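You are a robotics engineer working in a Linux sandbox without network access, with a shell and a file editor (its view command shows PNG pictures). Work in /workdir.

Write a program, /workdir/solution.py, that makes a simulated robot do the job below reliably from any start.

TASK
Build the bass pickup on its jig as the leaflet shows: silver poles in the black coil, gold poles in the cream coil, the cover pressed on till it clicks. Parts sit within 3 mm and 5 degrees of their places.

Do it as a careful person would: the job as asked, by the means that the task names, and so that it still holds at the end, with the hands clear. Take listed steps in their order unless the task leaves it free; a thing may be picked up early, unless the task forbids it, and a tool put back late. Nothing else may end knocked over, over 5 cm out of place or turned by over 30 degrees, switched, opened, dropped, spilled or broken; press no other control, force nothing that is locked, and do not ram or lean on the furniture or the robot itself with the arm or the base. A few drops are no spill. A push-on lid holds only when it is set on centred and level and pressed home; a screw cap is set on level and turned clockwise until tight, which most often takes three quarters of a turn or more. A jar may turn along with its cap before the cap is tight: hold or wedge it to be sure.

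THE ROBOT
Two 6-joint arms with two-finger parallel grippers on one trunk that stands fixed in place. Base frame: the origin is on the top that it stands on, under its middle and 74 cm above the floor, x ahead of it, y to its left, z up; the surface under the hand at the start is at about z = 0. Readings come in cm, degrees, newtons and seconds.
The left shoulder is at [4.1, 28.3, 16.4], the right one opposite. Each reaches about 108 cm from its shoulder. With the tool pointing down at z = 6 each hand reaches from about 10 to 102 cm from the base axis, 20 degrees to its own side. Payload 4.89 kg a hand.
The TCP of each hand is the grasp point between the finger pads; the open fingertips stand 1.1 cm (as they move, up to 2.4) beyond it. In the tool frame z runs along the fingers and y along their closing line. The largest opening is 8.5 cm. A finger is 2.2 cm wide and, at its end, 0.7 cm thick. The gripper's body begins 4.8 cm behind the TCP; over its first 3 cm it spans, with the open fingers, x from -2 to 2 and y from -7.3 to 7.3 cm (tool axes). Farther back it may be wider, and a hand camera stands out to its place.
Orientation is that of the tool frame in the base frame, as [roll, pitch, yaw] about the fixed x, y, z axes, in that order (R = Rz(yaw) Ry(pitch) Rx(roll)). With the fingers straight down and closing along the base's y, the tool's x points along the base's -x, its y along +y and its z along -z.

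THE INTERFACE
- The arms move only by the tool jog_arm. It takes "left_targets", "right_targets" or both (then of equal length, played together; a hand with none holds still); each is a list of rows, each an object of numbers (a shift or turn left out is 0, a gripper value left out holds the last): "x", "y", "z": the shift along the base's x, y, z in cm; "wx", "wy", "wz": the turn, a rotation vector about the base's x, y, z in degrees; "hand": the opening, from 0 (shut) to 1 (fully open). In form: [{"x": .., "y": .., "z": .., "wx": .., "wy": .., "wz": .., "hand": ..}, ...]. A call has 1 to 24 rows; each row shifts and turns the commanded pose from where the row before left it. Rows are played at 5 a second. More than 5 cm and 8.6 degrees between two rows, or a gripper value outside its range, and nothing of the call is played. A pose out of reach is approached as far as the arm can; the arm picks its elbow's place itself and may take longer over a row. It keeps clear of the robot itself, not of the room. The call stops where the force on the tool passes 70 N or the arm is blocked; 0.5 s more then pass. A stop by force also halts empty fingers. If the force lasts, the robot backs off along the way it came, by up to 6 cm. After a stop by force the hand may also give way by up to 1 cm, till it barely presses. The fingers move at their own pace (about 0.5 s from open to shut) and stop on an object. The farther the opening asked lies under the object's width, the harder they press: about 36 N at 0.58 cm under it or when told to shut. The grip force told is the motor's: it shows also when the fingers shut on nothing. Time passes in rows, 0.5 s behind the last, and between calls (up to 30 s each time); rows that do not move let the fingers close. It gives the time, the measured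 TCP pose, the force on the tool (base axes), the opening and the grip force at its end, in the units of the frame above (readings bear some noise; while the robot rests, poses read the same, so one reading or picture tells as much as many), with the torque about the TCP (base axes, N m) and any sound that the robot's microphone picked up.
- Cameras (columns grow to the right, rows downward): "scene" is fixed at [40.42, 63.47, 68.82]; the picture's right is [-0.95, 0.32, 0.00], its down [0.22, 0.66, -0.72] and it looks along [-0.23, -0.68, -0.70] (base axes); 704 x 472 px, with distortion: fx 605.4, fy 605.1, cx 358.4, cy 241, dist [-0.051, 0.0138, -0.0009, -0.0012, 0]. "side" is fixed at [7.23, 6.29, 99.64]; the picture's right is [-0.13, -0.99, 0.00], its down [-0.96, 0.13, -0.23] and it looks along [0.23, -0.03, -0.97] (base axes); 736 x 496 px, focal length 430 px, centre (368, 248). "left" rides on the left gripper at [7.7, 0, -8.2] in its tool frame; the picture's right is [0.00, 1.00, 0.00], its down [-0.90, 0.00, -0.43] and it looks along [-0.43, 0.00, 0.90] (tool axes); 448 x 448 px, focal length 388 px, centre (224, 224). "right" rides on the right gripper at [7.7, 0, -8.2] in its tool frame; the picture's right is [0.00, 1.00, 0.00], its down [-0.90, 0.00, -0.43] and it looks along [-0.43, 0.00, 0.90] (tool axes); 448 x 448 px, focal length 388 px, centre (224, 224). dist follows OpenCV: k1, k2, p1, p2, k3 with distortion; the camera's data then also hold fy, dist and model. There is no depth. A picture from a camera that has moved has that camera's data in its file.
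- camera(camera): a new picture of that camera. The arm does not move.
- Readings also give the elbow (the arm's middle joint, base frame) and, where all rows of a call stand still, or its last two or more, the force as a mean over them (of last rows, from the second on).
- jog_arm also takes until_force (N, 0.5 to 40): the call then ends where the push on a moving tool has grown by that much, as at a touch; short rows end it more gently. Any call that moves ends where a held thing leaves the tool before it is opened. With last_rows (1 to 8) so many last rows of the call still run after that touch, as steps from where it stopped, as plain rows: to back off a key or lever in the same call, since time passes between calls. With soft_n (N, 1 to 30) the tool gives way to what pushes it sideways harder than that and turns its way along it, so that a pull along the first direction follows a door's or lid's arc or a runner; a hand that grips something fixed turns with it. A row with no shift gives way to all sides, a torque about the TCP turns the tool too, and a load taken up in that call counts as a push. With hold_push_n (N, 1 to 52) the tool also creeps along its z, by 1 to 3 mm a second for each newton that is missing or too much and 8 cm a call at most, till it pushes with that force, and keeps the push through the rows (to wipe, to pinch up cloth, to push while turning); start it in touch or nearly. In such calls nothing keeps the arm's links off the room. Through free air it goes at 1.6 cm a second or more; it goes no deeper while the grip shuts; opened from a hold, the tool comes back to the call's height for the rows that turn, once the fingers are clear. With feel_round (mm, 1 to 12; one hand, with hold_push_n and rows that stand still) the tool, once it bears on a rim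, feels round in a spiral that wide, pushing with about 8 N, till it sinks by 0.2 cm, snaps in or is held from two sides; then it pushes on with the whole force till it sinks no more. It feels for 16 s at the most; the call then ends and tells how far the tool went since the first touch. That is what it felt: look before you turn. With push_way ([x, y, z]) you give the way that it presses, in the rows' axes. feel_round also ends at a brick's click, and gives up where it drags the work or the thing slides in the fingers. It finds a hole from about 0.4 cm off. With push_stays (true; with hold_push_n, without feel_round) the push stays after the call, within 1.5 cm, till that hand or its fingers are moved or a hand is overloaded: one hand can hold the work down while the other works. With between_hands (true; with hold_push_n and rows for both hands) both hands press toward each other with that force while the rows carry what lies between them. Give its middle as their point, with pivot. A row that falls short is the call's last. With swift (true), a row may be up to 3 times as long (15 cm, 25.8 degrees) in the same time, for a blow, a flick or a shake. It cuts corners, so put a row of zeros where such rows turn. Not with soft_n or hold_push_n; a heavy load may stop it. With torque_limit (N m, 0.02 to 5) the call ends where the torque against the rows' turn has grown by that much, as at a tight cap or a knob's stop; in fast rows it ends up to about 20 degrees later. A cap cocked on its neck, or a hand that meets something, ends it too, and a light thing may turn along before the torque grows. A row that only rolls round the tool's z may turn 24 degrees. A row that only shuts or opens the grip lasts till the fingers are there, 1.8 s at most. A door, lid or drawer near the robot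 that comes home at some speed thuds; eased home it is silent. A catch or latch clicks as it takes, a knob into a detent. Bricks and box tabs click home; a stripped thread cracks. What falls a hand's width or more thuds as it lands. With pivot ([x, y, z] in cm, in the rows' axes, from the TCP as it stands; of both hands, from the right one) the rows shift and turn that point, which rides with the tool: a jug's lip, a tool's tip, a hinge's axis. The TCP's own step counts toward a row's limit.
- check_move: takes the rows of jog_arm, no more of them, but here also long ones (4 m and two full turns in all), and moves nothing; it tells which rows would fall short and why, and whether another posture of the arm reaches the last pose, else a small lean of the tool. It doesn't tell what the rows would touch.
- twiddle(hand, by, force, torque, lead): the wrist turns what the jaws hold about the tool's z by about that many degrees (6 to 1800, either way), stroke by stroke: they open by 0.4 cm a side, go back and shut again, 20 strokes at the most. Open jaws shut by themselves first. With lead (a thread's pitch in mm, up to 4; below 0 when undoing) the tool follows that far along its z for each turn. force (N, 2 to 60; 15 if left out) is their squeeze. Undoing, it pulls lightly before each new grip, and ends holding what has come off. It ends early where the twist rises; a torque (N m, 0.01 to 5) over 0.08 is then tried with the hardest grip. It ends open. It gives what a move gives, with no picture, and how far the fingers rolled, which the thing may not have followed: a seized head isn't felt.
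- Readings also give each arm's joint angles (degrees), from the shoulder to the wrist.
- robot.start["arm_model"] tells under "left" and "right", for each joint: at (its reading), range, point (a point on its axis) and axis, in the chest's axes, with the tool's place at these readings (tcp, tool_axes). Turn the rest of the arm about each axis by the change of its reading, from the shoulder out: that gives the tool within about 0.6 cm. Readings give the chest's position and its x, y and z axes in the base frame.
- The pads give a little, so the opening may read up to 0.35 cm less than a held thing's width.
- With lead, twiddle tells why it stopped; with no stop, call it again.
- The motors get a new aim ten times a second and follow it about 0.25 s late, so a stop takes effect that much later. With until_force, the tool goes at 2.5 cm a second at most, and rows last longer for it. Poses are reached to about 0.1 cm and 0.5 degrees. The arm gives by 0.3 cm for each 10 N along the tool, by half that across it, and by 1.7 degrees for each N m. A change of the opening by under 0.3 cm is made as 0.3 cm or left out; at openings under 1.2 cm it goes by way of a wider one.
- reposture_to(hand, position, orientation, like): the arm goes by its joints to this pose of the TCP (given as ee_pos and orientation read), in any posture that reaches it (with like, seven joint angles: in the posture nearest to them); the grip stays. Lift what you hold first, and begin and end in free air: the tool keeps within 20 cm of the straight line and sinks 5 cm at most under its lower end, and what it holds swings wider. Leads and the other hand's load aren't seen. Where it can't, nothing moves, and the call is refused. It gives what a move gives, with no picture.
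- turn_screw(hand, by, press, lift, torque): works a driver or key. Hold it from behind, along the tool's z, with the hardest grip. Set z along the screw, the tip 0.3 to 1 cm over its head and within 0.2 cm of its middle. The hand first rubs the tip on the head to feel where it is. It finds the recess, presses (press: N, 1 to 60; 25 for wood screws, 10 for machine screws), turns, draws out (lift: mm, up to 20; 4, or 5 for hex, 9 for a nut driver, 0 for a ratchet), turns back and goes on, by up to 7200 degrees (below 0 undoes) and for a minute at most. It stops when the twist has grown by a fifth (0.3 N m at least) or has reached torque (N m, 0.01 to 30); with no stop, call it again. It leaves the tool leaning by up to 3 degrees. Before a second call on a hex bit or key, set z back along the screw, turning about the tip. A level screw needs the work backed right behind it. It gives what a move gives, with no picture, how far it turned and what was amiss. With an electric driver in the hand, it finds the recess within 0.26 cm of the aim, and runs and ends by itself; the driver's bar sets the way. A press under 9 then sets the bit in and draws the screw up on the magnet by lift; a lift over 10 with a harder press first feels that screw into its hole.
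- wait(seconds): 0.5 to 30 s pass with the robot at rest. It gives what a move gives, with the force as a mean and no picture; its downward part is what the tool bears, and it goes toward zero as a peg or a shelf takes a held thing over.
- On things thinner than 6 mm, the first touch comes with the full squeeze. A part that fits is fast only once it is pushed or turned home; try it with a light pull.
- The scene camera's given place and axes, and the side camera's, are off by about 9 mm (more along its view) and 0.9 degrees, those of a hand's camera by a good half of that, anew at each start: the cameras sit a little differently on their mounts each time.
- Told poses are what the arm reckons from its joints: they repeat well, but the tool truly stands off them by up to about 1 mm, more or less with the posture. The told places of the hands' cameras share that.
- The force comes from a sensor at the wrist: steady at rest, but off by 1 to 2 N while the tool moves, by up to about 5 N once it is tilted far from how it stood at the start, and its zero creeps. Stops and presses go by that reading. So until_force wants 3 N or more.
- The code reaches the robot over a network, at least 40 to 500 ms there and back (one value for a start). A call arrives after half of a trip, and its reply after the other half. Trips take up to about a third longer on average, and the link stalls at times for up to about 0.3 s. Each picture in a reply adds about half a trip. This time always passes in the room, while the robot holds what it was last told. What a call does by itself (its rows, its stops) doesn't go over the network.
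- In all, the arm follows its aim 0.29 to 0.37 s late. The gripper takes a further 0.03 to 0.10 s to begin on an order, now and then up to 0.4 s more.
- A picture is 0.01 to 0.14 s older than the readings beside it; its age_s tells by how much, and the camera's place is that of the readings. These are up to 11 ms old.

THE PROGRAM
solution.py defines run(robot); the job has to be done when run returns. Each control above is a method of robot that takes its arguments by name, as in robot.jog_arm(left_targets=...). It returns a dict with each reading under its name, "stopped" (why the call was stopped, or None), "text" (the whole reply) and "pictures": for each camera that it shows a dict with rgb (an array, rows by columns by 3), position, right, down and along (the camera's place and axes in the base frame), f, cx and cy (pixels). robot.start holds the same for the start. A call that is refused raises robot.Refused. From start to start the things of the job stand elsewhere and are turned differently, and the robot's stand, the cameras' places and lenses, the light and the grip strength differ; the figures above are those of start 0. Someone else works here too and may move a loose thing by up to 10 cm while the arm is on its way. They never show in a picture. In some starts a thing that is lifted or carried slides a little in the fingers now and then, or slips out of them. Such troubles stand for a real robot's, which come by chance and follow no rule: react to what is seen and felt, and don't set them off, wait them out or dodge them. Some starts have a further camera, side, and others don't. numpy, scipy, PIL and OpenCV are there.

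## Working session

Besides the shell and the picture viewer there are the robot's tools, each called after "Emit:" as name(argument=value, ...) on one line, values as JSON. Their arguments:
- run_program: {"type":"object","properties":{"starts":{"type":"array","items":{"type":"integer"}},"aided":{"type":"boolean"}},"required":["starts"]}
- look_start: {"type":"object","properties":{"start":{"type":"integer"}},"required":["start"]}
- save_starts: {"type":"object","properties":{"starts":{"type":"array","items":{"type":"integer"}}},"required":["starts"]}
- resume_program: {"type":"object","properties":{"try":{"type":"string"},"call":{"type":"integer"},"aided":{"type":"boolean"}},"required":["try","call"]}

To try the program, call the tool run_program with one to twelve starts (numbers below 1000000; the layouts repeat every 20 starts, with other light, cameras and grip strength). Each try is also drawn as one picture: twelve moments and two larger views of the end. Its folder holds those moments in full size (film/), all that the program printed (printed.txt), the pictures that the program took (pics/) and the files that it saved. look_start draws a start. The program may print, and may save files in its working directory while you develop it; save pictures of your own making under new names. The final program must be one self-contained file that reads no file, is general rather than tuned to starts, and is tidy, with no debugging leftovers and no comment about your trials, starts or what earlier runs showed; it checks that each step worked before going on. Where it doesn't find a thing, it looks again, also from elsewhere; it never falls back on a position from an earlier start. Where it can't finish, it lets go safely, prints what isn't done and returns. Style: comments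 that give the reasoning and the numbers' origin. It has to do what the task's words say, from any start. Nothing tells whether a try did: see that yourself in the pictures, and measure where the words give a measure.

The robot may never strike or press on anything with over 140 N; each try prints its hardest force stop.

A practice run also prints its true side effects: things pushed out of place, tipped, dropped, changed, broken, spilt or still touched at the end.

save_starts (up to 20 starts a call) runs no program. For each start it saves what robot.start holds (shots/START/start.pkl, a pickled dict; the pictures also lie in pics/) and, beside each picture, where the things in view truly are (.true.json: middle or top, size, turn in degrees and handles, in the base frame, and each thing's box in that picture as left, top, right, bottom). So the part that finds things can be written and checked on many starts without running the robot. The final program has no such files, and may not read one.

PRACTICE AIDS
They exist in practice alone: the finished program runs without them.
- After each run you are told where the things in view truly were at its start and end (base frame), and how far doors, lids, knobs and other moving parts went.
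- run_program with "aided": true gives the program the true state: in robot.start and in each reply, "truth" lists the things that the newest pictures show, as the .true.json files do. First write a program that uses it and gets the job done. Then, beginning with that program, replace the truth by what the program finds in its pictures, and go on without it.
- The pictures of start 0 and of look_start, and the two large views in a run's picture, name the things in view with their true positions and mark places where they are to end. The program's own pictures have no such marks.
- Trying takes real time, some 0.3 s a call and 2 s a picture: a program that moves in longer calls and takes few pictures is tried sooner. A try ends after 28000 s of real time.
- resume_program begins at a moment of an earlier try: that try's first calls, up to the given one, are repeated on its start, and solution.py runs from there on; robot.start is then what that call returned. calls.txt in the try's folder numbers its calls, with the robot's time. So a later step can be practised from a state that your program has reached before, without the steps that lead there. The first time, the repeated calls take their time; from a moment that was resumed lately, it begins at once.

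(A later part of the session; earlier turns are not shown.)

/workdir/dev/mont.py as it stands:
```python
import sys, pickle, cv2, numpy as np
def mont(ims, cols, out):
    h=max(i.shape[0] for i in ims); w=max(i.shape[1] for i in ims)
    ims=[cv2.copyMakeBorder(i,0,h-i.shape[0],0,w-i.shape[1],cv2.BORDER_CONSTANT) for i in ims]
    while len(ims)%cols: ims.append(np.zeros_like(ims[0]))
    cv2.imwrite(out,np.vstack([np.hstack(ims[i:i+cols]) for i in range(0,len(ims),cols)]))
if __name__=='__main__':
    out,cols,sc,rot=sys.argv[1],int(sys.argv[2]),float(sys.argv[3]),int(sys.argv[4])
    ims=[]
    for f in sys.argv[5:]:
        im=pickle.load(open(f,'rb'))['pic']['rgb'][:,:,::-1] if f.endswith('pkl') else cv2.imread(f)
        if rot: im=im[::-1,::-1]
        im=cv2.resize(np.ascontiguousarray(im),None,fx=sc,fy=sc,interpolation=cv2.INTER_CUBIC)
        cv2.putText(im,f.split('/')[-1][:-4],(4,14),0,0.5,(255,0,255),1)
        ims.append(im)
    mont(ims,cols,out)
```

View /workdir/runs/010_start5/film.png

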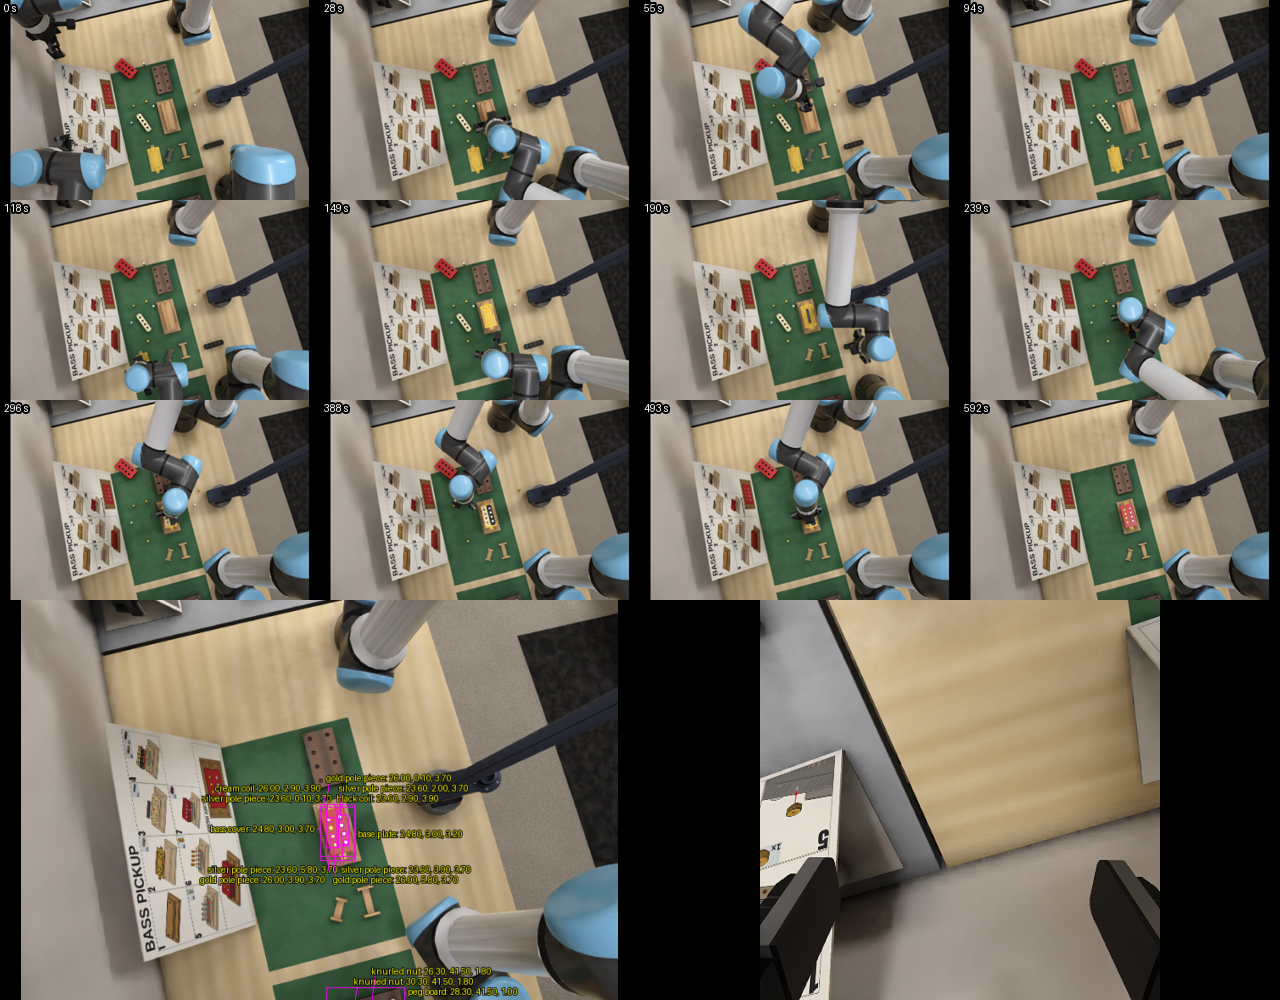

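```bash
cd /workdir; cut -c1-900 runs/010_start5/notes.txt
```

```text
#19 [('plate', [35.2, 20.1, 0.0]), ('cover', [38.4, -23.1, 0.0]), ('rack', [23.3, -14.5, 0.0]), ('cream coil', [36.3, 3.1, -0.1]), ('black coil', [8.4, 20.3, 0.0]), ('magnet', [28.7, 19.7, 1.0]), ('plate rest', [21.8, 19.6, 0.1]), ('gold pole', [36.5, 11.6, 0.0]), ('gold pole', [32.9, -5.9, -0.0]), ('gold pole', [39.0, -5.3, -0.0]), ('silver pole', [29.7, -23.5, -0.0]), ('silver pole', [30.3, -3.0, -0.0]), ('silver pole', [12.1, 1.1, -0.0]), ('silver pole', [41.6, 1.9, -0.0]), ('gold pole', [8.0, -5.2, -0.0]), ('silver pole', [43.4, -23.7, -0.0])]
#19 ===== plate
#20 close left plate plate 0.99 [3.524e+01 2.005e+01 3.000e-02] [0.04 -0.00 0.01 | -0.3 -0.2 0.0]
#20 down stopped in row 10 (left hand): the force on the tool changed by as much as was asked; the commanded pose now lies on the row's line, as far along as the tool got [0.02 0.01 -0.23 | -0.4 0.2 -0.1] lean 0
#23 close left plate plate 0.97 [4.050e+01 2.133e+01 1.000e-02] [0.02 -0.02 -0.05 | -0.2 -0.3 0.1]
#23 down None [-0.08 0.05 -0.01 | 0.2 -0.2 0.0] lean 0
#23 gap 4.49
#23 carried None 4.49
#24 held 0.89 [-0.02 0.06 -0.03 | 0.1 -0.2 0.0]
#24 jig 0.86 [0.12 -0.05 0.02 | 0.0 -0.0 0.1]
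#24 error [0.11 0.05 -0.04 | 0.1 -0.4 0.2] aim [-0.00 0.03 -0.01 | -0.1 -0.2 -0.2]
#24 over [0.00 -0.04 -0.01 | 0.1 0.3 0.2]
#24 set True 0.06 let_go 0 [-0.2 -0.3  0.6] [0.02 -0.03 0.06 | 0.1 0.4 0.2]
#25 jig 0.96 [0.01 0.02 0.04 | 0.0 -0.0 -0.0]
#25 placed plate 0.91 [-0.05 -0.03 0.04 | -0.1 0.1 0.2]
#25 ===== magnet
#26 close left magnet magnet 1.0 [28.69 19.74  0.88] [0.02 -0.03 -0.04 | -0.0 -0.0 -0.2]
#26 down None [0.02 -0.02 0.00 | 0.2 0.1 0.3] lean 0
#26 gap 1.21
#26 carried None 1.21
#27 held 0.71 [-0.05 0.02 0.04 | 0.0 -0.2 0.9]
#27 jig 0.9 [-0.01 0.01 -0.02 | -0.0 -0.0 0.0]
#27 base 0.74 [0.01 0.00 0.00 | 0.0 0.0 -0.4]
#27 error [-0.07 0.03 0.03 | 0.0 0.1 1.3] aim [-0.00 0.00 0.02 | 0.0 0.3 -0.0]
#27 over [-0.02 -0.02 0.00 | 0.0 -0.1 -0.2]
#27 set True 0.21 let_go 0 [ 0.2 -0.8 -0.5] [-0.01 -0.04 0.21 | -0.1 -0.1 -0.2]
#28 held 0.79 [0.01 0.00 0.02 | 0.0 0.1 0.0]
#28 jig 0.92 [-0.00 -0.01 -0.01 | 0.0 -0.0 -0.0]
#28 base 0.81 [0.03 0.02 0.00 | -0.0 0.0 -0.4]
#28 error [-0.03 -0.05 0.06 | 0.1 0.2 0.2] aim [0.05 -0.06 -0.03 | -0.0 0.1 0.2]
#28 over [-0.02 0.06 0.03 | 0.1 -0.2 0.2]
#28 set True 0.37 let_go 0 [ 0.  -0.8  0.5] [0.00 0.06 0.37 | 0.1 -0.2 0.2]
#29 held 0.77 [-0.01 -0.01 -0.00 | 0.0 0.1 0.0]
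#29 jig 0.92 [-0.02 0.00 -0.01 | 0.0 -0.0 -0.0]
#29 base 0.75 [0.02 0.01 0.00 | -0.0 0.0 0.0]
#29 error [-0.00 0.05 0.04 | 0.1 0.3 -0.3] aim [-0.02 0.04 -0.03 | -0.1 0.2 0.3]
#29 over [-0.02 -0.01 -0.01 | 0.0 0.2 -0.3]
#29 set True 0.21 let_go 0 [ 0.4 -1.  -1.8] [0.00 -0.04 0.21 | 0.0 0.2 0.0]
#30 held 0.75 [-0.00 0.01 0.03 | 0.0 0.1 -0.0]
#30 jig 0.93 [0.00 0.00 -0.00 | 0.0 -0.0 0.0]
#30 base 0.82 [0.02 -0.03 0.00 | -0.0 0.0 0.5]
#30 error [0.01 0.02 0.11 | 0.2 0.3 -0.8] aim [0.00 0.03 -0.07 | -0.1 0.2 0.3]
#30 over [0.01 -0.01 0.11 | -0.3 -0.5 -0.3]
#30 set True 0.11 let_go 0 [ 0.5 -1.1  0.9] [0.01 -0.00 0.11 | -0.3 -0.4 -0.3]
#31 jig 0.96 [0.02 0.02 0.03 | -0.0 0.0 -0.1]
#31 base 0.95 [-0.02 0.03 0.00 | 0.0 0.0 -0.2]
#31 placed magnet 0.99 [0.15 -0.01 0.33 | -0.3 -1.5 -1.2]
#31 ===== black coil
#32 close right black coil black coil 0.98 [ 8.43 20.26 -0.09] [0.05 -0.09 -0.09 | -0.0 -0.0 0.1]
#32 down None [0.04 0.05 -0.01 | 0.2 -0.1 0.3] lean 0
#32 gap 2.31
#32 carried None 2.31
#33 held 0.85 [-0.01 -0.03 0.02 | -0.0 -0.7 -0.6]
#33 jig 0.96 [-0.09 0.03 -0.03 | 0.0 -0.0 -0.0]
#33 base 0.88 [0.11 -0.03 0.00 | 0.0 0.0 0.1]
#33 error [-0.00 -0.03 0.05 | -0.1 -0.8 -0.8] aim [-0.01 0.01 -0.00 | 0.0 -0.1 0.1]
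#33 over [-0.03 0.04 0.06 | 0.1 -0.0 0.0]
#33 set True 0.07 let_go 0 [0.4 0.3 1.2] [-0.00 0.00 0.07 | 0.1 0.1 0.0]
#34 jig 0.92 [-0.05 -0.02 -0.02 | 0.0 -0.0 0.0]
#34 base 0.87 [-0.03 -0.01 0.00 | 0.0 -0.0 0.2]
#34 placed black coil 0.93 [0.04 -0.04 0.05 | -1.5 -0.2 -0.1]
#34 ===== cream coil
#35 close left cream coil cream coil 0.99 [36.29  3.11  0.04] [-0.05 0.01 0.11 | 0.0 0.0 -0.0]
#35 down None [0.02 -0.03 0.02 | -0.3 -0.6 -0.0] lean 0
#35 gap 2.28
#35 carried None 2.28
#36 held 0.92 [0.03 -0.04 0.00 | -0.0 0.2 0.0]
#36 jig 0.94 [0.13 -0.03 0.04 | -0.0 -0.0 0.1]
#36 base 0.68 [-0.05 -0.01 0.00 | 0.0 -0.0 -0.1]
#36 error [0.09 -0.06 -0.03 | 0.4 -0.1 0.2] aim [0.04 -0.01 -0.01 | -0.4 -0.3 -0.2]
#36 over [0.04 -0.01 0.06 | 0.3 0.6 0.2]
#36 set False 0.49 let_go 0.47 [-1.  -1.1 -0.2] [0.04 0.00 0.49 | 0.2 0.6 0.2]
#37 jig 0.88 [0.00 0.04 0.01 | 0.0 0.0 -0.1]
#37 base 0.85 [-0.05 -0.00 -0.00 | -0.0 -0.0 0.2]
#37 placed cream coil 0.95 [0.04 -0.01 0.14 | 0.0 -0.0 -0.1]
#37 ===== silver pole
#38 close right silver pole silver pole 0.84 [ 29.63 -23.51  -0.  ] [-0.08 0.02 -0.00 | -0.0 -0.0 0.0]
#38 down None [-0.03 -0.04 -0.02 | -0.1 0.1 0.1] lean 0
#38 gap 0.92
#38 carried None 0.92
#39 held 0.74 [0.00 -0.16 -0.00 | 0.2 -0.7 0.0]
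#39 jig 0.98 [-0.09 0.02 -0.04 | 0.0 -0.0 0.1]
#39 base 0.87 [-0.02 -0.04 0.00 | 0.0 -0.0 -0.0]
#39 error [0.11 -0.07 0.03 | 0.3 -1.0 -0.1] aim [0.03 0.05 0.01 | -0.2 -0.3 0.0]
#39 over [-0.03 -0.02 -0.05 | -0.1 0.1 -0.1]
#39 set True 1.87 let_go 0.53 [ 0.5 -1.   0.4] [-0.07 0.03 1.87 | -0.1 -0.0 -0.1]
#40 held 0.74 [0.01 0.00 0.00 | 0.2 -0.3 -0.0]
#40 jig 0.96 [-0.00 -0.00 -0.00 | 0.0 -0.0 -0.0]
#40 base 0.89 [0.01 -0.00 0.00 | 0.0 -0.0 0.1]
#40 error [0.08 -0.01 -0.00 | 0.1 -0.4 -0.1] aim [-0.07 -0.02 0.01 | 0.0 -0.1 0.1]
#40 over [0.03 0.02 -0.00 | 0.1 0.4 -0.1]
#40 set True 1.95 let_go 0.54 [ 0.8 -0.2  1.5] [-0.03 0.05 1.95 | 0.1 0.3 -0.1]
#40 feel stopped in row 2 (right hand): it sank and bears again, or is held from two sides; the commanded pose is now the measured one 0.5 [-0.1 -0.2  1.3] [-0.04 0.10 0.50 | 0.8 0.7 -0.1] t: 273.9
left_ee_pos: [47.91, 42.94, 34.0]
left_orientation: [179.8, 0.6, -160.0]
left_force: [-0.4, -1.1, -0.6]
left_mean force: [-0.28, -0.88, -0.76]
left_ft_torque: [0.16, -0.04, 0.02]
left_finger_gap: 8.48
left_grip_force: 0.1
left_joint angles: [-19.8, -13.2, 0.0, 102.7, 90.1, 90.2, 0.2]
left_elbow: [-2.89, 38.11, 57.82]
right_ee_pos: [23.66, 0.26, 6.88]
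right_orientation: [179.5, -0.2, -90.2]
right_force: [-0.1, -0.2, 1.3]
right_mean force: [0.36, -1.48, 6.39]
right_ft_torque: [-0.01, 0.03
#41 jig 0.9 [0.01 0.00 -0.03 | 0.0 0.0 0.0]
#41 base 0.85 [0.02 0.00 0.00 | -0.0 -0.0 -0.0]
#41 placed silver pole 1.0 [-0.00 0.00 -0.17 | -0.0 -0.0 0.0]
#41 ===== silver pole
#42 close right silver pole silver pole 0.93 [30.17 -3.08 -0.  ] [-0.11 -0.07 0.00 | -0.0 -0.0 -0.0]
#42 down None [0.01 -0.00 0.04 | -0.1 -0.2 -0.2] lean 0
#42 gap 0.95
#42 carried None 0.95
#43 held 0.86 [-0.00 -0.05 0.00 | 0.0 -0.8 -0.0]
#43 jig 0.98 [-0.01 0.00 0.01 | -0.0 0.0 -0.0]
#43 base 0.82 [0.01 -0.00 0.00 | 0.0 -0.0 0.1]
#43 error [0.00 -0.03 -0.01 | -0.1 -0.7 -0.3] aim [-0.01 0.03 -0.01 | 0.1 0.1 0.2]
#43 over [-0.03 0.03 0.02 | 0.1 -0.1 0.0]
#43 set True 1.95 let_go 0.58 [ 0.4 -0.4  1.8] [-0.06 0.04 1.95 | 0.1 -0.1 0.0]
#44 held 0.9 [0.00 0.02 0.00 | 0.1 -0.5 -0.0]
#44 jig 0.97 [-0.01 0.01 0.00 | -0.0 0.0 -0.0]
#44 base 0.8 [0.01 -0.00 0.00 | 0.0 -0.0 0.1]
#44 error [0.05 0.06 0.04 | 0.3 -0.5 -0.0] aim [-0.05 0.05 -0.04 | -0.1 0.1 -0.0]
#44 over [0.05 -0.07 -0.00 | -0.1 -0.1 -0.0]
#44 set True 1.98 let_go 0.59 [ 0.2 -0.9  1.3] [-0.01 -0.05 1.98 | -0.0 -0.1 -0.0]
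#44 feel stopped in row 2 (right hand): it sank and bears again, or is held from two sides; the commanded pose is now the measured one 0.6 [-0.2 -0.2  1.5] [-0.07 0.00 0.60 | 0.5 0.3 -0.0] t: 308.1
left_ee_pos: [47.9, 42.94, 34.0]
left_orientation: [179.8, 0.6, -160.0]
left_force: [0.0, -1.0, -0.5]
left_mean force: [-0.16, -0.91, -0.6]
left_ft_torque: [0.13, 0.03, 0.01]
left_finger_gap: 8.48
left_grip_force: 0.2
left_joint angles: [-19.8, -13.2, 0.0, 102.7, 90.1, 90.2, 0.2]
left_elbow: [-2.89, 38.11, 57.82]
right_ee_pos: [23.66, 2.17, 6.92]
right_orientation: [179.6, -0.7, -89.7]
right_force: [-0.2, -0.2, 1.5]
right_mean force: [-0.05, -1.95, 5.94]
right_ft_torque: [-0.04, 0.0, 0.
#45 jig 0.9 [-0.00 0.00 0.00 | 0.0 0.0 0.0]
#45 base 0.89 [0.00 0.00 0.00 | -0.0 -0.0 -0.2]
#45 placed silver pole 1.0 [-0.00 -0.00 -0.16 | 0.0 -0.0 -0.0]
#45 ===== silver pole
#46 close left silver pole silver pole 0.82 [12.08  1.18 -0.  ] [-0.07 -0.05 -0.00 | -0.0 0.0 -0.0]
#46 down None [-0.03 -0.08 0.00 | -0.1 -0.6 0.1] lean 12
#46 gap 0.92
#46 carried None 0.92
#47 held 0.83 [0.07 -0.08 0.00 | 0.2 0.6 0.0]
#47 jig 0.98 [0.07 -0.04 0.00 | 0.0 -0.0 -0.0]
#47 base 0.81 [-0.15 -0.00 0.00 | 0.0 0.0 0.1]
#47 error [-0.02 -0.17 0.02 | 0.6 0.2 -0.3] aim [0.02 -0.07 -0.03 | -0.3 -0.4 0.3]
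#48 held 0.79 [-0.04 0.00 0.00 | 0.3 0.4 0.0]
#48 jig 0.94 [0.01 -0.00 0.01 | 0.0 -0.0 0.0]
#48 base 0.76 [0.01 0.00 0.00 | 0.0 0.0 0.0]
#48 error [0.02 -0.08 0.02 | 0.2 -0.1 -0.1] aim [-0.03 -0.08 -0.02 | 0.1 -0.5 0.0]
#48 over [0.00 0.12 0.01 | 0.1 0.6 -0.0]
#48 set True 1.89 let_go 0.79 [ 0.1 -0.9  0.3] [0.45 0.10 1.84 | 0.1 0.5 -0.0]
#49 held 0.81 [-0.00 0.01 0.00 | 0.2 0.2 -0.0]
#49 jig 0.95 [0.03 0.01 -0.01 | 0.0 0.0 -0.0]
#49 base 0.78 [-0.03 0.02 0.00 | -0.0 0.0 0.1]
#49 error [0.00 0.05 0.02 | 0.4 0.2 -0.1] aim [-0.01 -0.01 0.00 | -0.2 -0.0 0.1]
#49 over [0.04 -0.05 0.02 | -0.2 0.2 -0.1]
#49 set True 1.91 let_go 0.8 [0.2 0.5 0. ] [0.50 -0.02 1.84 | -0.2 0.1 -0.1]
#49 feel stopped in row 2 (left hand): it sank and bears again, or is held from two sides; the commanded pose is now the measured one 0.78 [-0.4  0.6  2. ] [0.32 0.01 0.73 | 0.1 -0.7 -0.0] t: 345.9
left_ee_pos: [23.74, 4.42, 7.1]
left_orientation: [-179.5, 13.1, 90.2]
left_force: [-0.4, 0.6, 2.0]
left_mean force: [-0.53, 2.41, 4.49]
left_ft_torque: [0.06, 0.0, 0.0]
left_finger_gap: 0.92
left_grip_force: 29.2
left_joint angles: [39.4, -1.8, 0.0, 140.8, 147.0, 79.6, -49.6]
left_elbow: [4.5, 42.29, 58.89]
right_ee_pos: [47.99, -42.93, 33.98]
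right_orientation: [-179.9, -0.1, 159.9]
right_force: [0.3, 0.9, 0.2]
right_mean force: [0.2, 0.97, 0.33]
right_ft_torque: [-0.14, 0.06, 0.0]
ri
#50 jig 0.95 [-0.01 -0.01 0.00 | 0.0 0.0 0.0]
#50 base 0.74 [-0.10 -0.03 0.00 | 0.0 0.0 0.1]
#50 placed silver pole 0.89 [-0.00 0.00 0.03 | -0.0 -0.0 0.0]
#50 ===== silver pole
#51 close left silver pole silver pole 0.88 [41.56  1.86 -0.  ] [-0.02 -0.04 0.00 | 0.0 -0.0 -0.0]
#51 down None [-0.03 0.05 -0.01 | 0.2 0.2 -0.1] lean 0
#51 gap 0.92
#51 carried None 0.92
#52 held 0.84 [-0.00 0.04 -0.00 | 0.4 0.2 -0.0]
#52 jig 0.97 [0.01 -0.01 0.00 | 0.0 -0.0 0.0]
#52 base 0.67 [0.01 0.00 0.00 | -0.0 0.0 -0.0]
#52 error [0.01 0.02 -0.03 | 0.6 0.2 -0.0] aim [0.01 -0.02 0.03 | -0.1 0.1 0.0]
#52 over [0.06 0.02 -0.02 | 0.1 -0.3 -0.0]
#52 set False 0.56 let_go 0.53 [-0.5 -0.3  0.6] [0.00 0.03 0.55 | 0.1 -0.3 -0.0]
#53 jig 0.88 [-0.00 0.01 0.01 | 0.0 0.0 -0.0]
#53 base 0.7 [-0.00 0.01 0.00 | 0.0 0.0 -0.0]
#53 placed silver pole 0.96 [-0.00 -0.00 -0.03 | 0.0 -0.0 0.0]
#53 ===== gold pole
#54 close right gold pole gold pole 0.96 [32.77 -5.92 -0.  ] [-0.11 0.01 0.00 | 0.0 -0.0 -0.0]
#54 down None [0.05 -0.03 -0.02 | 0.1 0.1 0.3] lean 0
#54 gap 0.95
#54 carried None 0.95
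#55 held 0.72 [-0.02 -0.08 -0.00 | 0.4 -0.4 -0.0]
#55 jig 0.99 [-0.10 0.01 -0.01 | -0.0 -0.0 -0.1]
#55 base 0.89 [0.08 -0.01 0.00 | 0.0 -0.0 -0.0]
#55 error [-0.05 -0.09 -0.01 | 0.6 -0.2 0.1] aim [0.04 -0.02 0.03 | -0.2 0.2 0.1]
#55 over [-0.04 0.03 -0.03 | -0.2 -0.0 0.1]
#55 set True 1.86 let_go 0.52 [0.1 0.3 2.2] [-0.08 0.04 1.86 | -0.2 -0.0 0.1]
#56 held 0.77 [-0.00 0.01 -0.00 | 0.5 -0.5 -0.0]
#56 jig 0.96 [0.01 0.02 0.01 | -0.0 -0.0 0.0]
#56 base 0.82 [0.03 -0.01 0.00 | 0.0 -0.0 -0.1]
#56 error [0.01 0.03 -0.01 | 0.3 -0.4 0.1] aim [-0.06 0.05 -0.00 | 0.2 0.0 -0.1]
#56 over [0.04 -0.01 0.01 | 0.4 -0.1 0.1]
#56 set True 1.96 let_go 0.54 [ 1.1 -0.4  0.4] [-0.02 0.01 1.96 | 0.4 -0.1 0.1]
#56 feel stopped in row 2 (right hand): it sank and bears again, or is held from two sides; the commanded pose is now the measured one 0.49 [-0.6  0.7  2.6] [0.04 0.06 0.49 | 0.8 0.2 0.1] t: 405.8
left_ee_pos: [47.99, 42.9, 33.99]
left_orientation: [-180.0, -0.1, -160.0]
left_force: [-0.6, -1.2, -0.3]
left_mean force: [-0.38, -1.38, -0.24]
left_ft_torque: [0.19, -0.06, 0.01]
left_finger_gap: 8.52
left_grip_force: 0.0
left_joint angles: [-19.9, -12.7, 0.0, 102.2, 89.4, 90.0, 0.1]
left_elbow: [-2.61, 38.21, 57.89]
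right_ee_pos: [26.04, 0.23, 6.89]
right_orientation: [-179.8, -0.6, -90.0]
right_force: [-0.6, 0.7, 2.6]
right_mean force: [-0.12, -1.9, 5.61]
right_ft_torque: [-0.09, -0
#57 jig 0.88 [0.02 0.01 -0.02 | -0.0 0.0 0.1]
#57 base 0.92 [0.09 0.03 0.00 | 0.0 -0.0 0.3]
#57 placed gold pole 0.77 [-0.00 0.00 -0.11 | -0.0 -0.0 -0.0]
#57 ===== gold pole
#58 close right gold pole gold pole 0.91 [38.84 -5.34 -0.  ] [-0.13 0.00 -0.00 | 0.0 -0.0 -0.0]
#58 down None [0.01 0.00 0.01 | -0.0 0.2 0.1] lean 0
#58 gap 0.92
#58 carried None 0.92
#59 held 0.69 [-0.03 -0.05 -0.00 | 0.3 -0.6 -0.0]
#59 jig 0.99 [-0.05 -0.01 0.01 | 0.0 0.0 -0.0]
#59 base 0.83 [0.04 0.00 0.00 | 0.0 -0.0 -0.1]
#59 error [-0.09 -0.03 0.00 | 0.4 -0.3 0.2] aim [0.04 0.00 -0.01 | -0.2 0.3 -0.0]
#59 over [0.02 -0.04 0.00 | -0.1 0.2 0.2]
#59 set True 1.93 let_go 0.55 [ 0.5 -0.3  0.9] [-0.04 0.00 1.93 | 0.0 0.1 0.2]
#60 held 0.78 [0.00 -0.01 0.00 | 0.3 -0.4 0.0]
#60 jig 0.98 [0.04 0.01 -0.00 | 0.0 0.0 0.0]
#60 base 0.85 [0.01 -0.00 0.00 | 0.0 -0.0 0.0]
#60 error [-0.07 0.01 0.03 | 0.4 0.0 -0.4] aim [0.00 0.02 -0.03 | -0.1 0.4 0.4]
#60 over [0.05 -0.05 0.03 | -0.1 -0.1 -0.4]
#60 set True 2.01 let_go 0.56 [ 0.9 -0.8  1.4] [-0.01 -0.01 2.02 | -0.1 -0.1 -0.4]
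#60 feel stopped in row 2 (right hand): it sank and bears again, or is held from two sides; the commanded pose is now the measured one 0.84 [-0.2  1.2  1.6] [-0.09 0.04 0.84 | 0.2 0.3 -0.4] t: 437.0
left_ee_pos: [47.99, 42.9, 33.99]
left_orientation: [-180.0, -0.1, -160.0]
left_force: [-0.6, -1.2, -0.3]
left_mean force: [-0.48, -1.47, -0.04]
left_ft_torque: [0.16, -0.08, 0.0]
left_finger_gap: 8.52
left_grip_force: 0.0
left_joint angles: [-19.9, -12.7, 0.0, 102.2, 89.4, 90.0, 0.1]
left_elbow: [-2.59, 38.2, 57.9]
right_ee_pos: [26.01, 2.21, 7.21]
right_orientation: [-179.7, -0.7, -90.4]
right_force: [-0.2, 1.2, 1.6]
right_mean force: [-0.34, -1.74, 6.52]
right_ft_torque: [-0.11, 0.02
#61 held 0.75 [-0.01 -0.00 -0.00 | 0.3 0.4 -0.0]
#61 jig 0.98 [-0.03 -0.01 -0.00 | 0.0 0.0 -0.0]
#61 base 0.82 [-0.01 -0.01 0.00 | 0.0 -0.0 0.0]
#61 error [-0.03 0.07 0.03 | 0.1 0.7 0.0] aim [0.04 0.06 -0.02 | 0.2 0.3 -0.1]
#61 over [0.01 -0.04 0.05 | -0.1 0.1 0.0]
#61 set True 0.85 let_go 0.56 [0.8 0.1 1.3] [-0.03 -0.02 0.85 | -0.1 0.1 0.0]
#61 feel stopped in row 2 (right hand): it sank and bears again, or is held from two sides; the commanded pose is now the measured one 0.55 [-0.3  2.1  1.8] [-0.35 0.03 0.55 | 0.2 0.8 0.0] t: 448.9
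left_ee_pos: [48.0, 42.9, 33.99]
left_orientation: [180.0, -0.1, -160.0]
left_force: [-0.4, -1.6, 0.0]
left_mean force: [-0.43, -1.55, -0.17]
left_ft_torque: [0.22, -0.03, 0.0]
left_finger_gap: 8.52
left_grip_force: 0.0
left_joint angles: [-19.9, -12.7, 0.0, 102.2, 89.4, 90.0, 0.1]
left_elbow: [-2.59, 38.2, 57.9]
right_ee_pos: [25.99, 1.88, 6.91]
right_orientation: [-179.4, 0.2, -89.9]
right_force: [-0.3, 2.1, 1.8]
right_mean force: [-0.04, -0.53, 8.48]
right_ft_torque: [-0.1, 0.12, 0.0
#62 jig 0.93 [0.01 -0.01 -0.03 | -0.0 0.0 0.0]
#62 base 0.93 [-0.21 -0.00 0.00 | 0.0 -0.0 -0.2]
#62 placed gold pole 0.82 [0.00 -0.00 0.11 | 0.0 0.0 -0.0]
#62 ===== gold pole
#63 close right gold pole gold pole 0.96 [ 8.07 -5.21 -0.  ] [-0.06 -0.01 -0.00 | -0.0 -0.0 -0.0]
#63 down None [0.07 0.01 0.05 | 0.1 0.1 0.1] lean 12
#63 gap 0.95
#63 carried None 0.95
#64 held 0.71 [0.02 -0.04 -0.00 | 0.3 -0.9 -0.0]
#64 jig 0.96 [-0.01 0.02 0.01 | -0.0 0.0 -0.0]
#64 base 0.8 [0.01 0.01 0.00 | 0.0 0.0 0.2]
#64 error [0.01 -0.11 -0.04 | -0.1 -1.0 -0.3] aim [0.02 -0.01 0.03 | 0.4 -0.1 -0.0]
#64 over [-0.05 -0.04 -0.03 | -0.3 -0.1 -0.2]
#64 set True 1.95 let_go 0.82 [0.  0.  1.8] [0.33 0.00 1.93 | -0.3 -0.1 -0.2]
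#65 held 0.81 [0.09 -0.00 -0.00 | 0.2 -0.6 -0.0]
#65 jig 0.92 [0.02 0.00 0.02 | 0.0 0.0 0.0]
#65 base 0.85 [0.02 -0.00 0.00 | 0.0 0.0 -0.0]
#65 error [0.11 0.00 0.01 | 0.3 -0.7 0.3] aim [-0.06 -0.01 -0.01 | -0.2 -0.0 -0.2]
#65 over [-0.02 -0.01 -0.01 | 0.5 0.2 0.2]
#65 set True 1.87 let_go 0.81 [0.2 0.6 1.3] [0.32 0.02 1.84 | 0.5 0.2 0.2]
#65 feel None 0.77 [ 3.7 -0.1  7. ] [0.22 -0.15 0.74 | -0.1 0.2 -0.9] t: 492.9
left_ee_pos: [47.99, 42.9, 33.99]
left_orientation: [-180.0, -0.1, -160.1]
left_force: [-0.4, -2.0, 0.0]
left_mean force: [-0.62, -1.7, -0.22]
left_ft_torque: [0.27, -0.06, 0.01]
left_finger_gap: 8.52
left_grip_force: 0.0
left_joint angles: [-19.9, -12.7, 0.0, 102.2, 89.4, 90.0, 0.1]
left_elbow: [-2.59, 38.2, 57.9]
right_ee_pos: [25.83, 3.43, 7.03]
right_orientation: [-179.5, 10.6, -90.7]
right_force: [3.7, -0.1, 7.0]
right_mean force: [1.87, -2.37, 7.97]
right_ft_torque: [-0.14, -0.13,
#66 jig 0.85 [-0.02 -0.01 -0.01 | -0.0 -0.0 0.0]
#66 base 0.83 [0.12 0.13 0.00 | -0.0 -0.0 -0.1]
#66 placed gold pole 0.89 [-0.00 0.00 0.03 | -0.0 -0.0 -0.0]
#66 ===== gold pole
#67 close left gold pole gold pole 0.91 [36.42 11.56 -0.  ] [-0.02 -0.04 0.00 | -0.0 -0.0 0.0]
#67 down None [-0.03 0.01 -0.00 | 0.2 0.2 0.1] lean 0
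#67 gap 0.92
#67 carried None 0.92
#68 held 0.78 [-0.04 -0.00 -0.00 | 0.2 -0.4 -0.0]
#68 jig 0.97 [0.08 -0.02 0.03 | 0.0 -0.1 0.0]
#68 base 0.77 [-0.17 -0.00 0.00 | 0.0 0.0 0.2]
#68 error [-0.12 0.00 -0.04 | 0.3 -0.5 -0.3] aim [-0.00 0.01 0.01 | -0.1 -0.1 0.0]
#68 over [0.01 0.03 -0.07 | -0.1 -0.1 -0.3]
#68 set True 1.88 let_go 0.55 [-0.4 -0.7  0.1] [-0.06 0.03 1.88 | -0.1 -0.2 -0.3]
#69 held 0.85 [0.01 0.04 -0.00 | 0.1 -0.3 -0.0]
#69 jig 0.98 [0.03 -0.02 0.01 | 0.0 -0.0 0.0]
#69 base 0.84 [0.04 0.00 0.00 | -0.0 0.0 -0.0]
#69 error [0.14 0.02 0.03 | -0.0 -0.1 0.2] aim [-0.07 0.01 -0.04 | 0.1 0.2 -0.2]
#69 over [0.03 0.01 0.05 | -0.0 0.2 0.2]
#69 set True 1.82 let_go 0.56 [ 0.6 -1.5  0.1] [-0.03 -0.01 1.82 | -0.0 0.1 0.2]
#69 feel None 0.52 [5.1 1.1 4.8] [0.08 0.04 0.52 | 0.4 0.1 -0.8] t: 543.0
left_ee_pos: [25.94, 5.71, 6.92]
left_orientation: [-179.9, -0.9, 89.4]
left_force: [5.1, 1.1, 4.8]
left_mean force: [0.6, -0.61, 7.65]
left_ft_torque: [0.23, -0.11, 0.04]
left_finger_gap: 0.92
left_grip_force: 29.1
left_joint angles: [42.7, 2.3, 0.0, 132.4, 134.1, 90.6, -47.9]
left_elbow: [6.8, 40.32, 58.89]
right_ee_pos: [47.82, -43.02, 33.67]
right_orientation: [179.5, -0.1, 160.9]
right_force: [0.3, 1.5, -0.2]
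right_mean force: [0.3, 1.38, -0.1]
right_ft_torque: [-0.19, 0.06, -0.01]
#70 jig 0.87 [-0.04 0.01 -0.00 | -0.0 -0.0 -0.1]
#70 base 0.85 [-0.13 0.01 0.00 | 0.0 0.0 -0.1]
#70 placed gold pole 0.0 [0.00 0.00 0.00 | 0.0 0.0 0.0]
#70 ===== cover
#71 close right cover cover 0.94 [ 38.32 -23.14  -0.04] [-0.02 -0.03 -0.08 | -0.0 0.0 -0.0]
#71 down None [0.04 -0.20 0.29 | -0.6 0.2 -1.0] lean 0
#71 gap 5.36
#71 carried None 5.36
#72 held 0.77 [0.06 -0.26 0.08 | 0.1 -0.1 0.7]
#72 jig 0.66 [-0.07 0.04 -0.00 | -0.0 0.0 -0.1]
#72 base 0.59 [0.00 0.06 0.00 | 0.0 0.0 -0.1]
#72 error [0.05 -0.09 -0.23 | 0.4 -0.1 1.7] aim [0.09 0.20 0.32 | -0.3 -0.1 -0.9]
#73 held 0.82 [-0.03 -0.01 0.00 | -0.1 0.1 0.0]
#73 jig 0.66 [-0.01 -0.01 -0.01 | -0.0 0.0 0.1]
#73 base 0.56 [0.03 -0.01 -0.00 | 0.0 -0.0 -0.7]
#73 error [-0.11 0.18 -0.32 | 0.4 -0.1 0.8] aim [0.10 0.16 0.33 | -0.5 -0.1 -0.9]
#74 held 0.8 [0.00 0.01 -0.00 | -0.0 -0.0 0.0]
#74 jig 0.66 [-0.00 0.00 -0.00 | -0.0 0.0 -0.0]
#74 base 0.58 [0.03 -0.01 -0.00 | 0.0 -0.0 -0.7]
#74 error [-0.11 0.18 -0.32 | 0.4 -0.1 0.8] aim [0.11 0.15 0.32 | -0.4 -0.1 -0.8]
#74 over [-0.12 -0.16 -0.33 | 0.3 0.1 0.8]
#74 set True 0.29 let_go 0 [0.5 1.4 1.7] [-0.03 -0.11 0.29 | 0.3 0.1 0.8]
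#74 press stopped in row 11 (right hand): the force on the tool changed by as much as was asked; the commanded pose now lies on the row's line, as far along as the tool got 0.11 [0.4 1.4 1.3] .83, 5.26]
right_orientation: [179.6, 0.1, -89.2]
right_force: [0.4, 1.4, 1.3]
right_ft_torque: [-0.09, 0.01, -0.01]
right_finger_gap: 5.36
right_grip_force: 28.5
right_joint angles: [51.1, 13.1, 0.0, 123.2, 136.1, 89.6, -39.6]
right_elbow: [11.49, -34.1, 57.81]
right joints allow a turn about the tool's z of: [210.0, -130.0]
chest position: [0.0, 0.0, 16.43]
chest axes: [[1.0, 0.0, 0.0], [0.0, 1.0, 0.0], [0.0, 0.0, 1.0]]
heard: snap
stopped in row 11 (right hand): the force on the tool changed by as much as was asked; the commanded pose now lies on the row's line, as far along as the tool got ['stopped', 'text', 't', 'left_ee_pos', 'left_orientation', 'left_force', 'left_ft_torque', 'left_finger_gap', 'left_grip_force', 'left_joint angles', 'left_elbow', 'right_ee_pos', 'right_orientation', 'right_force', 'right_ft_torque', 'right_finger_gap', 'right_grip_force', 'right_joint angles', 'right_elbow', "right joints allow a turn about the tool's z of", 'chest position', 'chest axes', 'heard', 'stopped in row 11 (right hand)', 'pictures']
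#75 jig 0.98 [0.04 -0.01 -0.02 | -0.0 0.0 0.0]
#75 base 0.5 [0.04 0.06 0.00 | -0.0 0.0 0.3]
#75 placed cover 0.91 [0.05 0.03 0.11 | -0.1 -0.2 0.3]
```

```bash
cd /workdir; python3 dev/show.py 010_start5 view/a.png 3 1.0 39:60 39:60n 41:90n 59:60 61:60n 62:90n 69:60 70:90n 74n; grep -n "feel_round" runs/010_start5/moves.txt | cut -c1-420; grep -n "^#6[05] " runs/010_start5/moves.txt | cut -c1-250
```

```text
100:#40 t273.9 r 2 {'hold_push_n': 8, 'feel_round': 2} at [23.66  0.26  6.88] yaw 90 tw 40/-40 off [ 0.06 -0.03 -1.45] [ 0.4  0.7 -0. ] gap 0.92 F [-0.1 -0.2  1.3] stopped in row 2 (right hand): it sank and bears again, or is held from two sides; the commanded pose is now the measured one []
116:#44 t308.1 r 2 {'hold_push_n': 8, 'feel_round': 2} at [23.66  2.17  6.92] yaw 90 tw 39/-38 off [ 0.06 -0.09 -1.38] [ 0.4  0.5 -0. ] gap 0.95 F [-0.2 -0.2  1.5] stopped in row 2 (right hand): it sank and bears again, or is held from two sides; the commanded pose is now the measured one []
134:#49 t345.9 l 2 {'hold_push_n': 8, 'feel_round': 2} at [23.74  4.42  7.1 ] yaw -90 tw -48/-50 off [-0.05 -0.1  -1.13] [ 0.8 -0.3  0.1] gap 0.92 F [-0.4  0.6  2. ] stopped in row 2 (left hand): it sank and bears again, or is held from two sides; the commanded pose is now the measured one []
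162:#56 t405.8 r 2 {'hold_push_n': 8, 'feel_round': 2} at [26.04  0.23  6.89] yaw 90 tw 42/-42 off [ 0.07  0.03 -1.47] [ 0.3  0.4 -0. ] gap 0.92 F [-0.6  0.7  2.6] stopped in row 2 (right hand): it sank and bears again, or is held from two sides; the commanded pose is now the measured one []
178:#60 t437.0 r 2 {'hold_push_n': 8, 'feel_round': 2} at [26.01  2.21  7.21] yaw 90 tw 40/-40 off [ 0.07 -0.11 -1.17] [ 0.4  0.3 -0. ] gap 0.92 F [-0.2  1.2  1.6] stopped in row 2 (right hand): it sank and bears again, or is held from two sides; the commanded pose is now the measured one []
182:#61 t448.9 r 2 {'hold_push_n': 8, 'feel_round': 2} at [25.99  1.88  6.91] yaw 90 tw 41/-41 off [ 0.05 -0.33 -0.3 ] [ 0.7  0.3 -0. ] gap 0.92 F [-0.3  2.1  1.8] stopped in row 2 (right hand): it sank and bears again, or is held from two sides; the commanded pose is now the measured one []
198:#65 t492.9 r 2 {'hold_push_n': 8, 'feel_round': 2} at [25.83  3.43  7.03] yaw 89 tw 41/-42 off [-0.18  0.11 -1.1 ] [-0.  -0.4 -1.2] gap 0.95 F [ 3.7 -0.1  7. ] None []
215:#69 t543.0 l 2 {'hold_push_n': 8, 'feel_round': 2} at [25.94  5.71  6.92] yaw -91 tw -48/-48 off [-0.06 -0.09 -1.3 ] [-0.  -0.4 -1. ] gap 0.92 F [5.1 1.1 4.8] None []
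176:#60 t430.9 r 2 {} at [25.92  2.34  8.49] yaw 90 tw 40/-39 off [-0.05  0.05  0.02] [-0.1 -0.1 -0.4] gap 0.92 F [0.7 0.3 0.3] None []
177:#60 t432.3 r 12 {'until_force': 5} at [25.94  2.32  8.38] yaw 90 tw 40/-39 off [-0.03  0.03  1.45] [-0.1 -0.1 -0.4] gap 0.92 F [ 0.9 -0.8  1.4] stopped in row 4 (right hand): the force on the tool changed by as much as was asked; the commanded po
178:#60 t437.0 r 2 {'hold_push_n': 8, 'feel_round': 2} at [26.01  2.21  7.21] yaw 90 tw 40/-40 off [ 0.07 -0.11 -1.17] [ 0.4  0.3 -0. ] gap 0.92 F [-0.2  1.2  1.6] stopped in row 2 (right hand): it sank and bears again, or is held from two sides; the
179:#60 t438.2 r 2 {} at [25.91  2.25  8.89] yaw 90 tw 40/-40 off [-0.06 -0.04  0.02] [-0.3 -0.2  0.1] gap 0.92 F [ 0.7  0.  -0.1] None []
196:#65 t473.0 r 2 {} at [25.98  3.33  8.35] yaw 90 tw 42/-43 off [-0.01 -0.01 -0.01] [0.2 0.4 0.3] gap 0.95 F [0.2 1.  1.6] None []
197:#65 t474.5 r 10 {'until_force': 5} at [26.01  3.32  8.13] yaw 90 tw 42/-43 off [ 0.02 -0.02  1.06] [0.2 0.4 0.3] gap 0.95 F [0.2 0.6 1.3] stopped in row 5 (right hand): the force on the tool changed by as much as was asked; the commanded pose now
198:#65 t492.9 r 2 {'hold_push_n': 8, 'feel_round': 2} at [25.83  3.43  7.03] yaw 89 tw 41/-42 off [-0.18  0.11 -1.1 ] [-0.  -0.4 -1.2] gap 0.95 F [ 3.7 -0.1  7. ] None []
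199:#65 t494.1 r 2 {} at [25.82  3.4   7.05] yaw 90 tw 42/-42 off [-0.01 -0.03 -0.28] [ 0.2 -0.3  0.9] gap 0.95 F [3.1 1.7 1. ] None []
200:#65 t495.4 r 1 {} at [25.7   3.37  7.02] yaw 90 tw 42/-42 off [-0.13 -0.06 -0.31] [-0.2  0.4  1. ] gap 1.51 F [-0.4  1.6  3.4] None []
201:#65 t497.2 r 5 {} at [25.59  2.51 11.38] yaw 90 tw 42/-43 off [-0.19 -0.09 -0.37] [-0.2  0.4  1. ] gap 1.51 F [0.4 0.1 1. ] None []
202:#65 t498.8 r 1 {} at [25.58  2.52 11.37] yaw 90 tw 42/-43 off [-0.2  -0.08 -0.38] [-0.2  0.4  1. ] gap 8.52 F [0.4 0.2 1.1] None []
```

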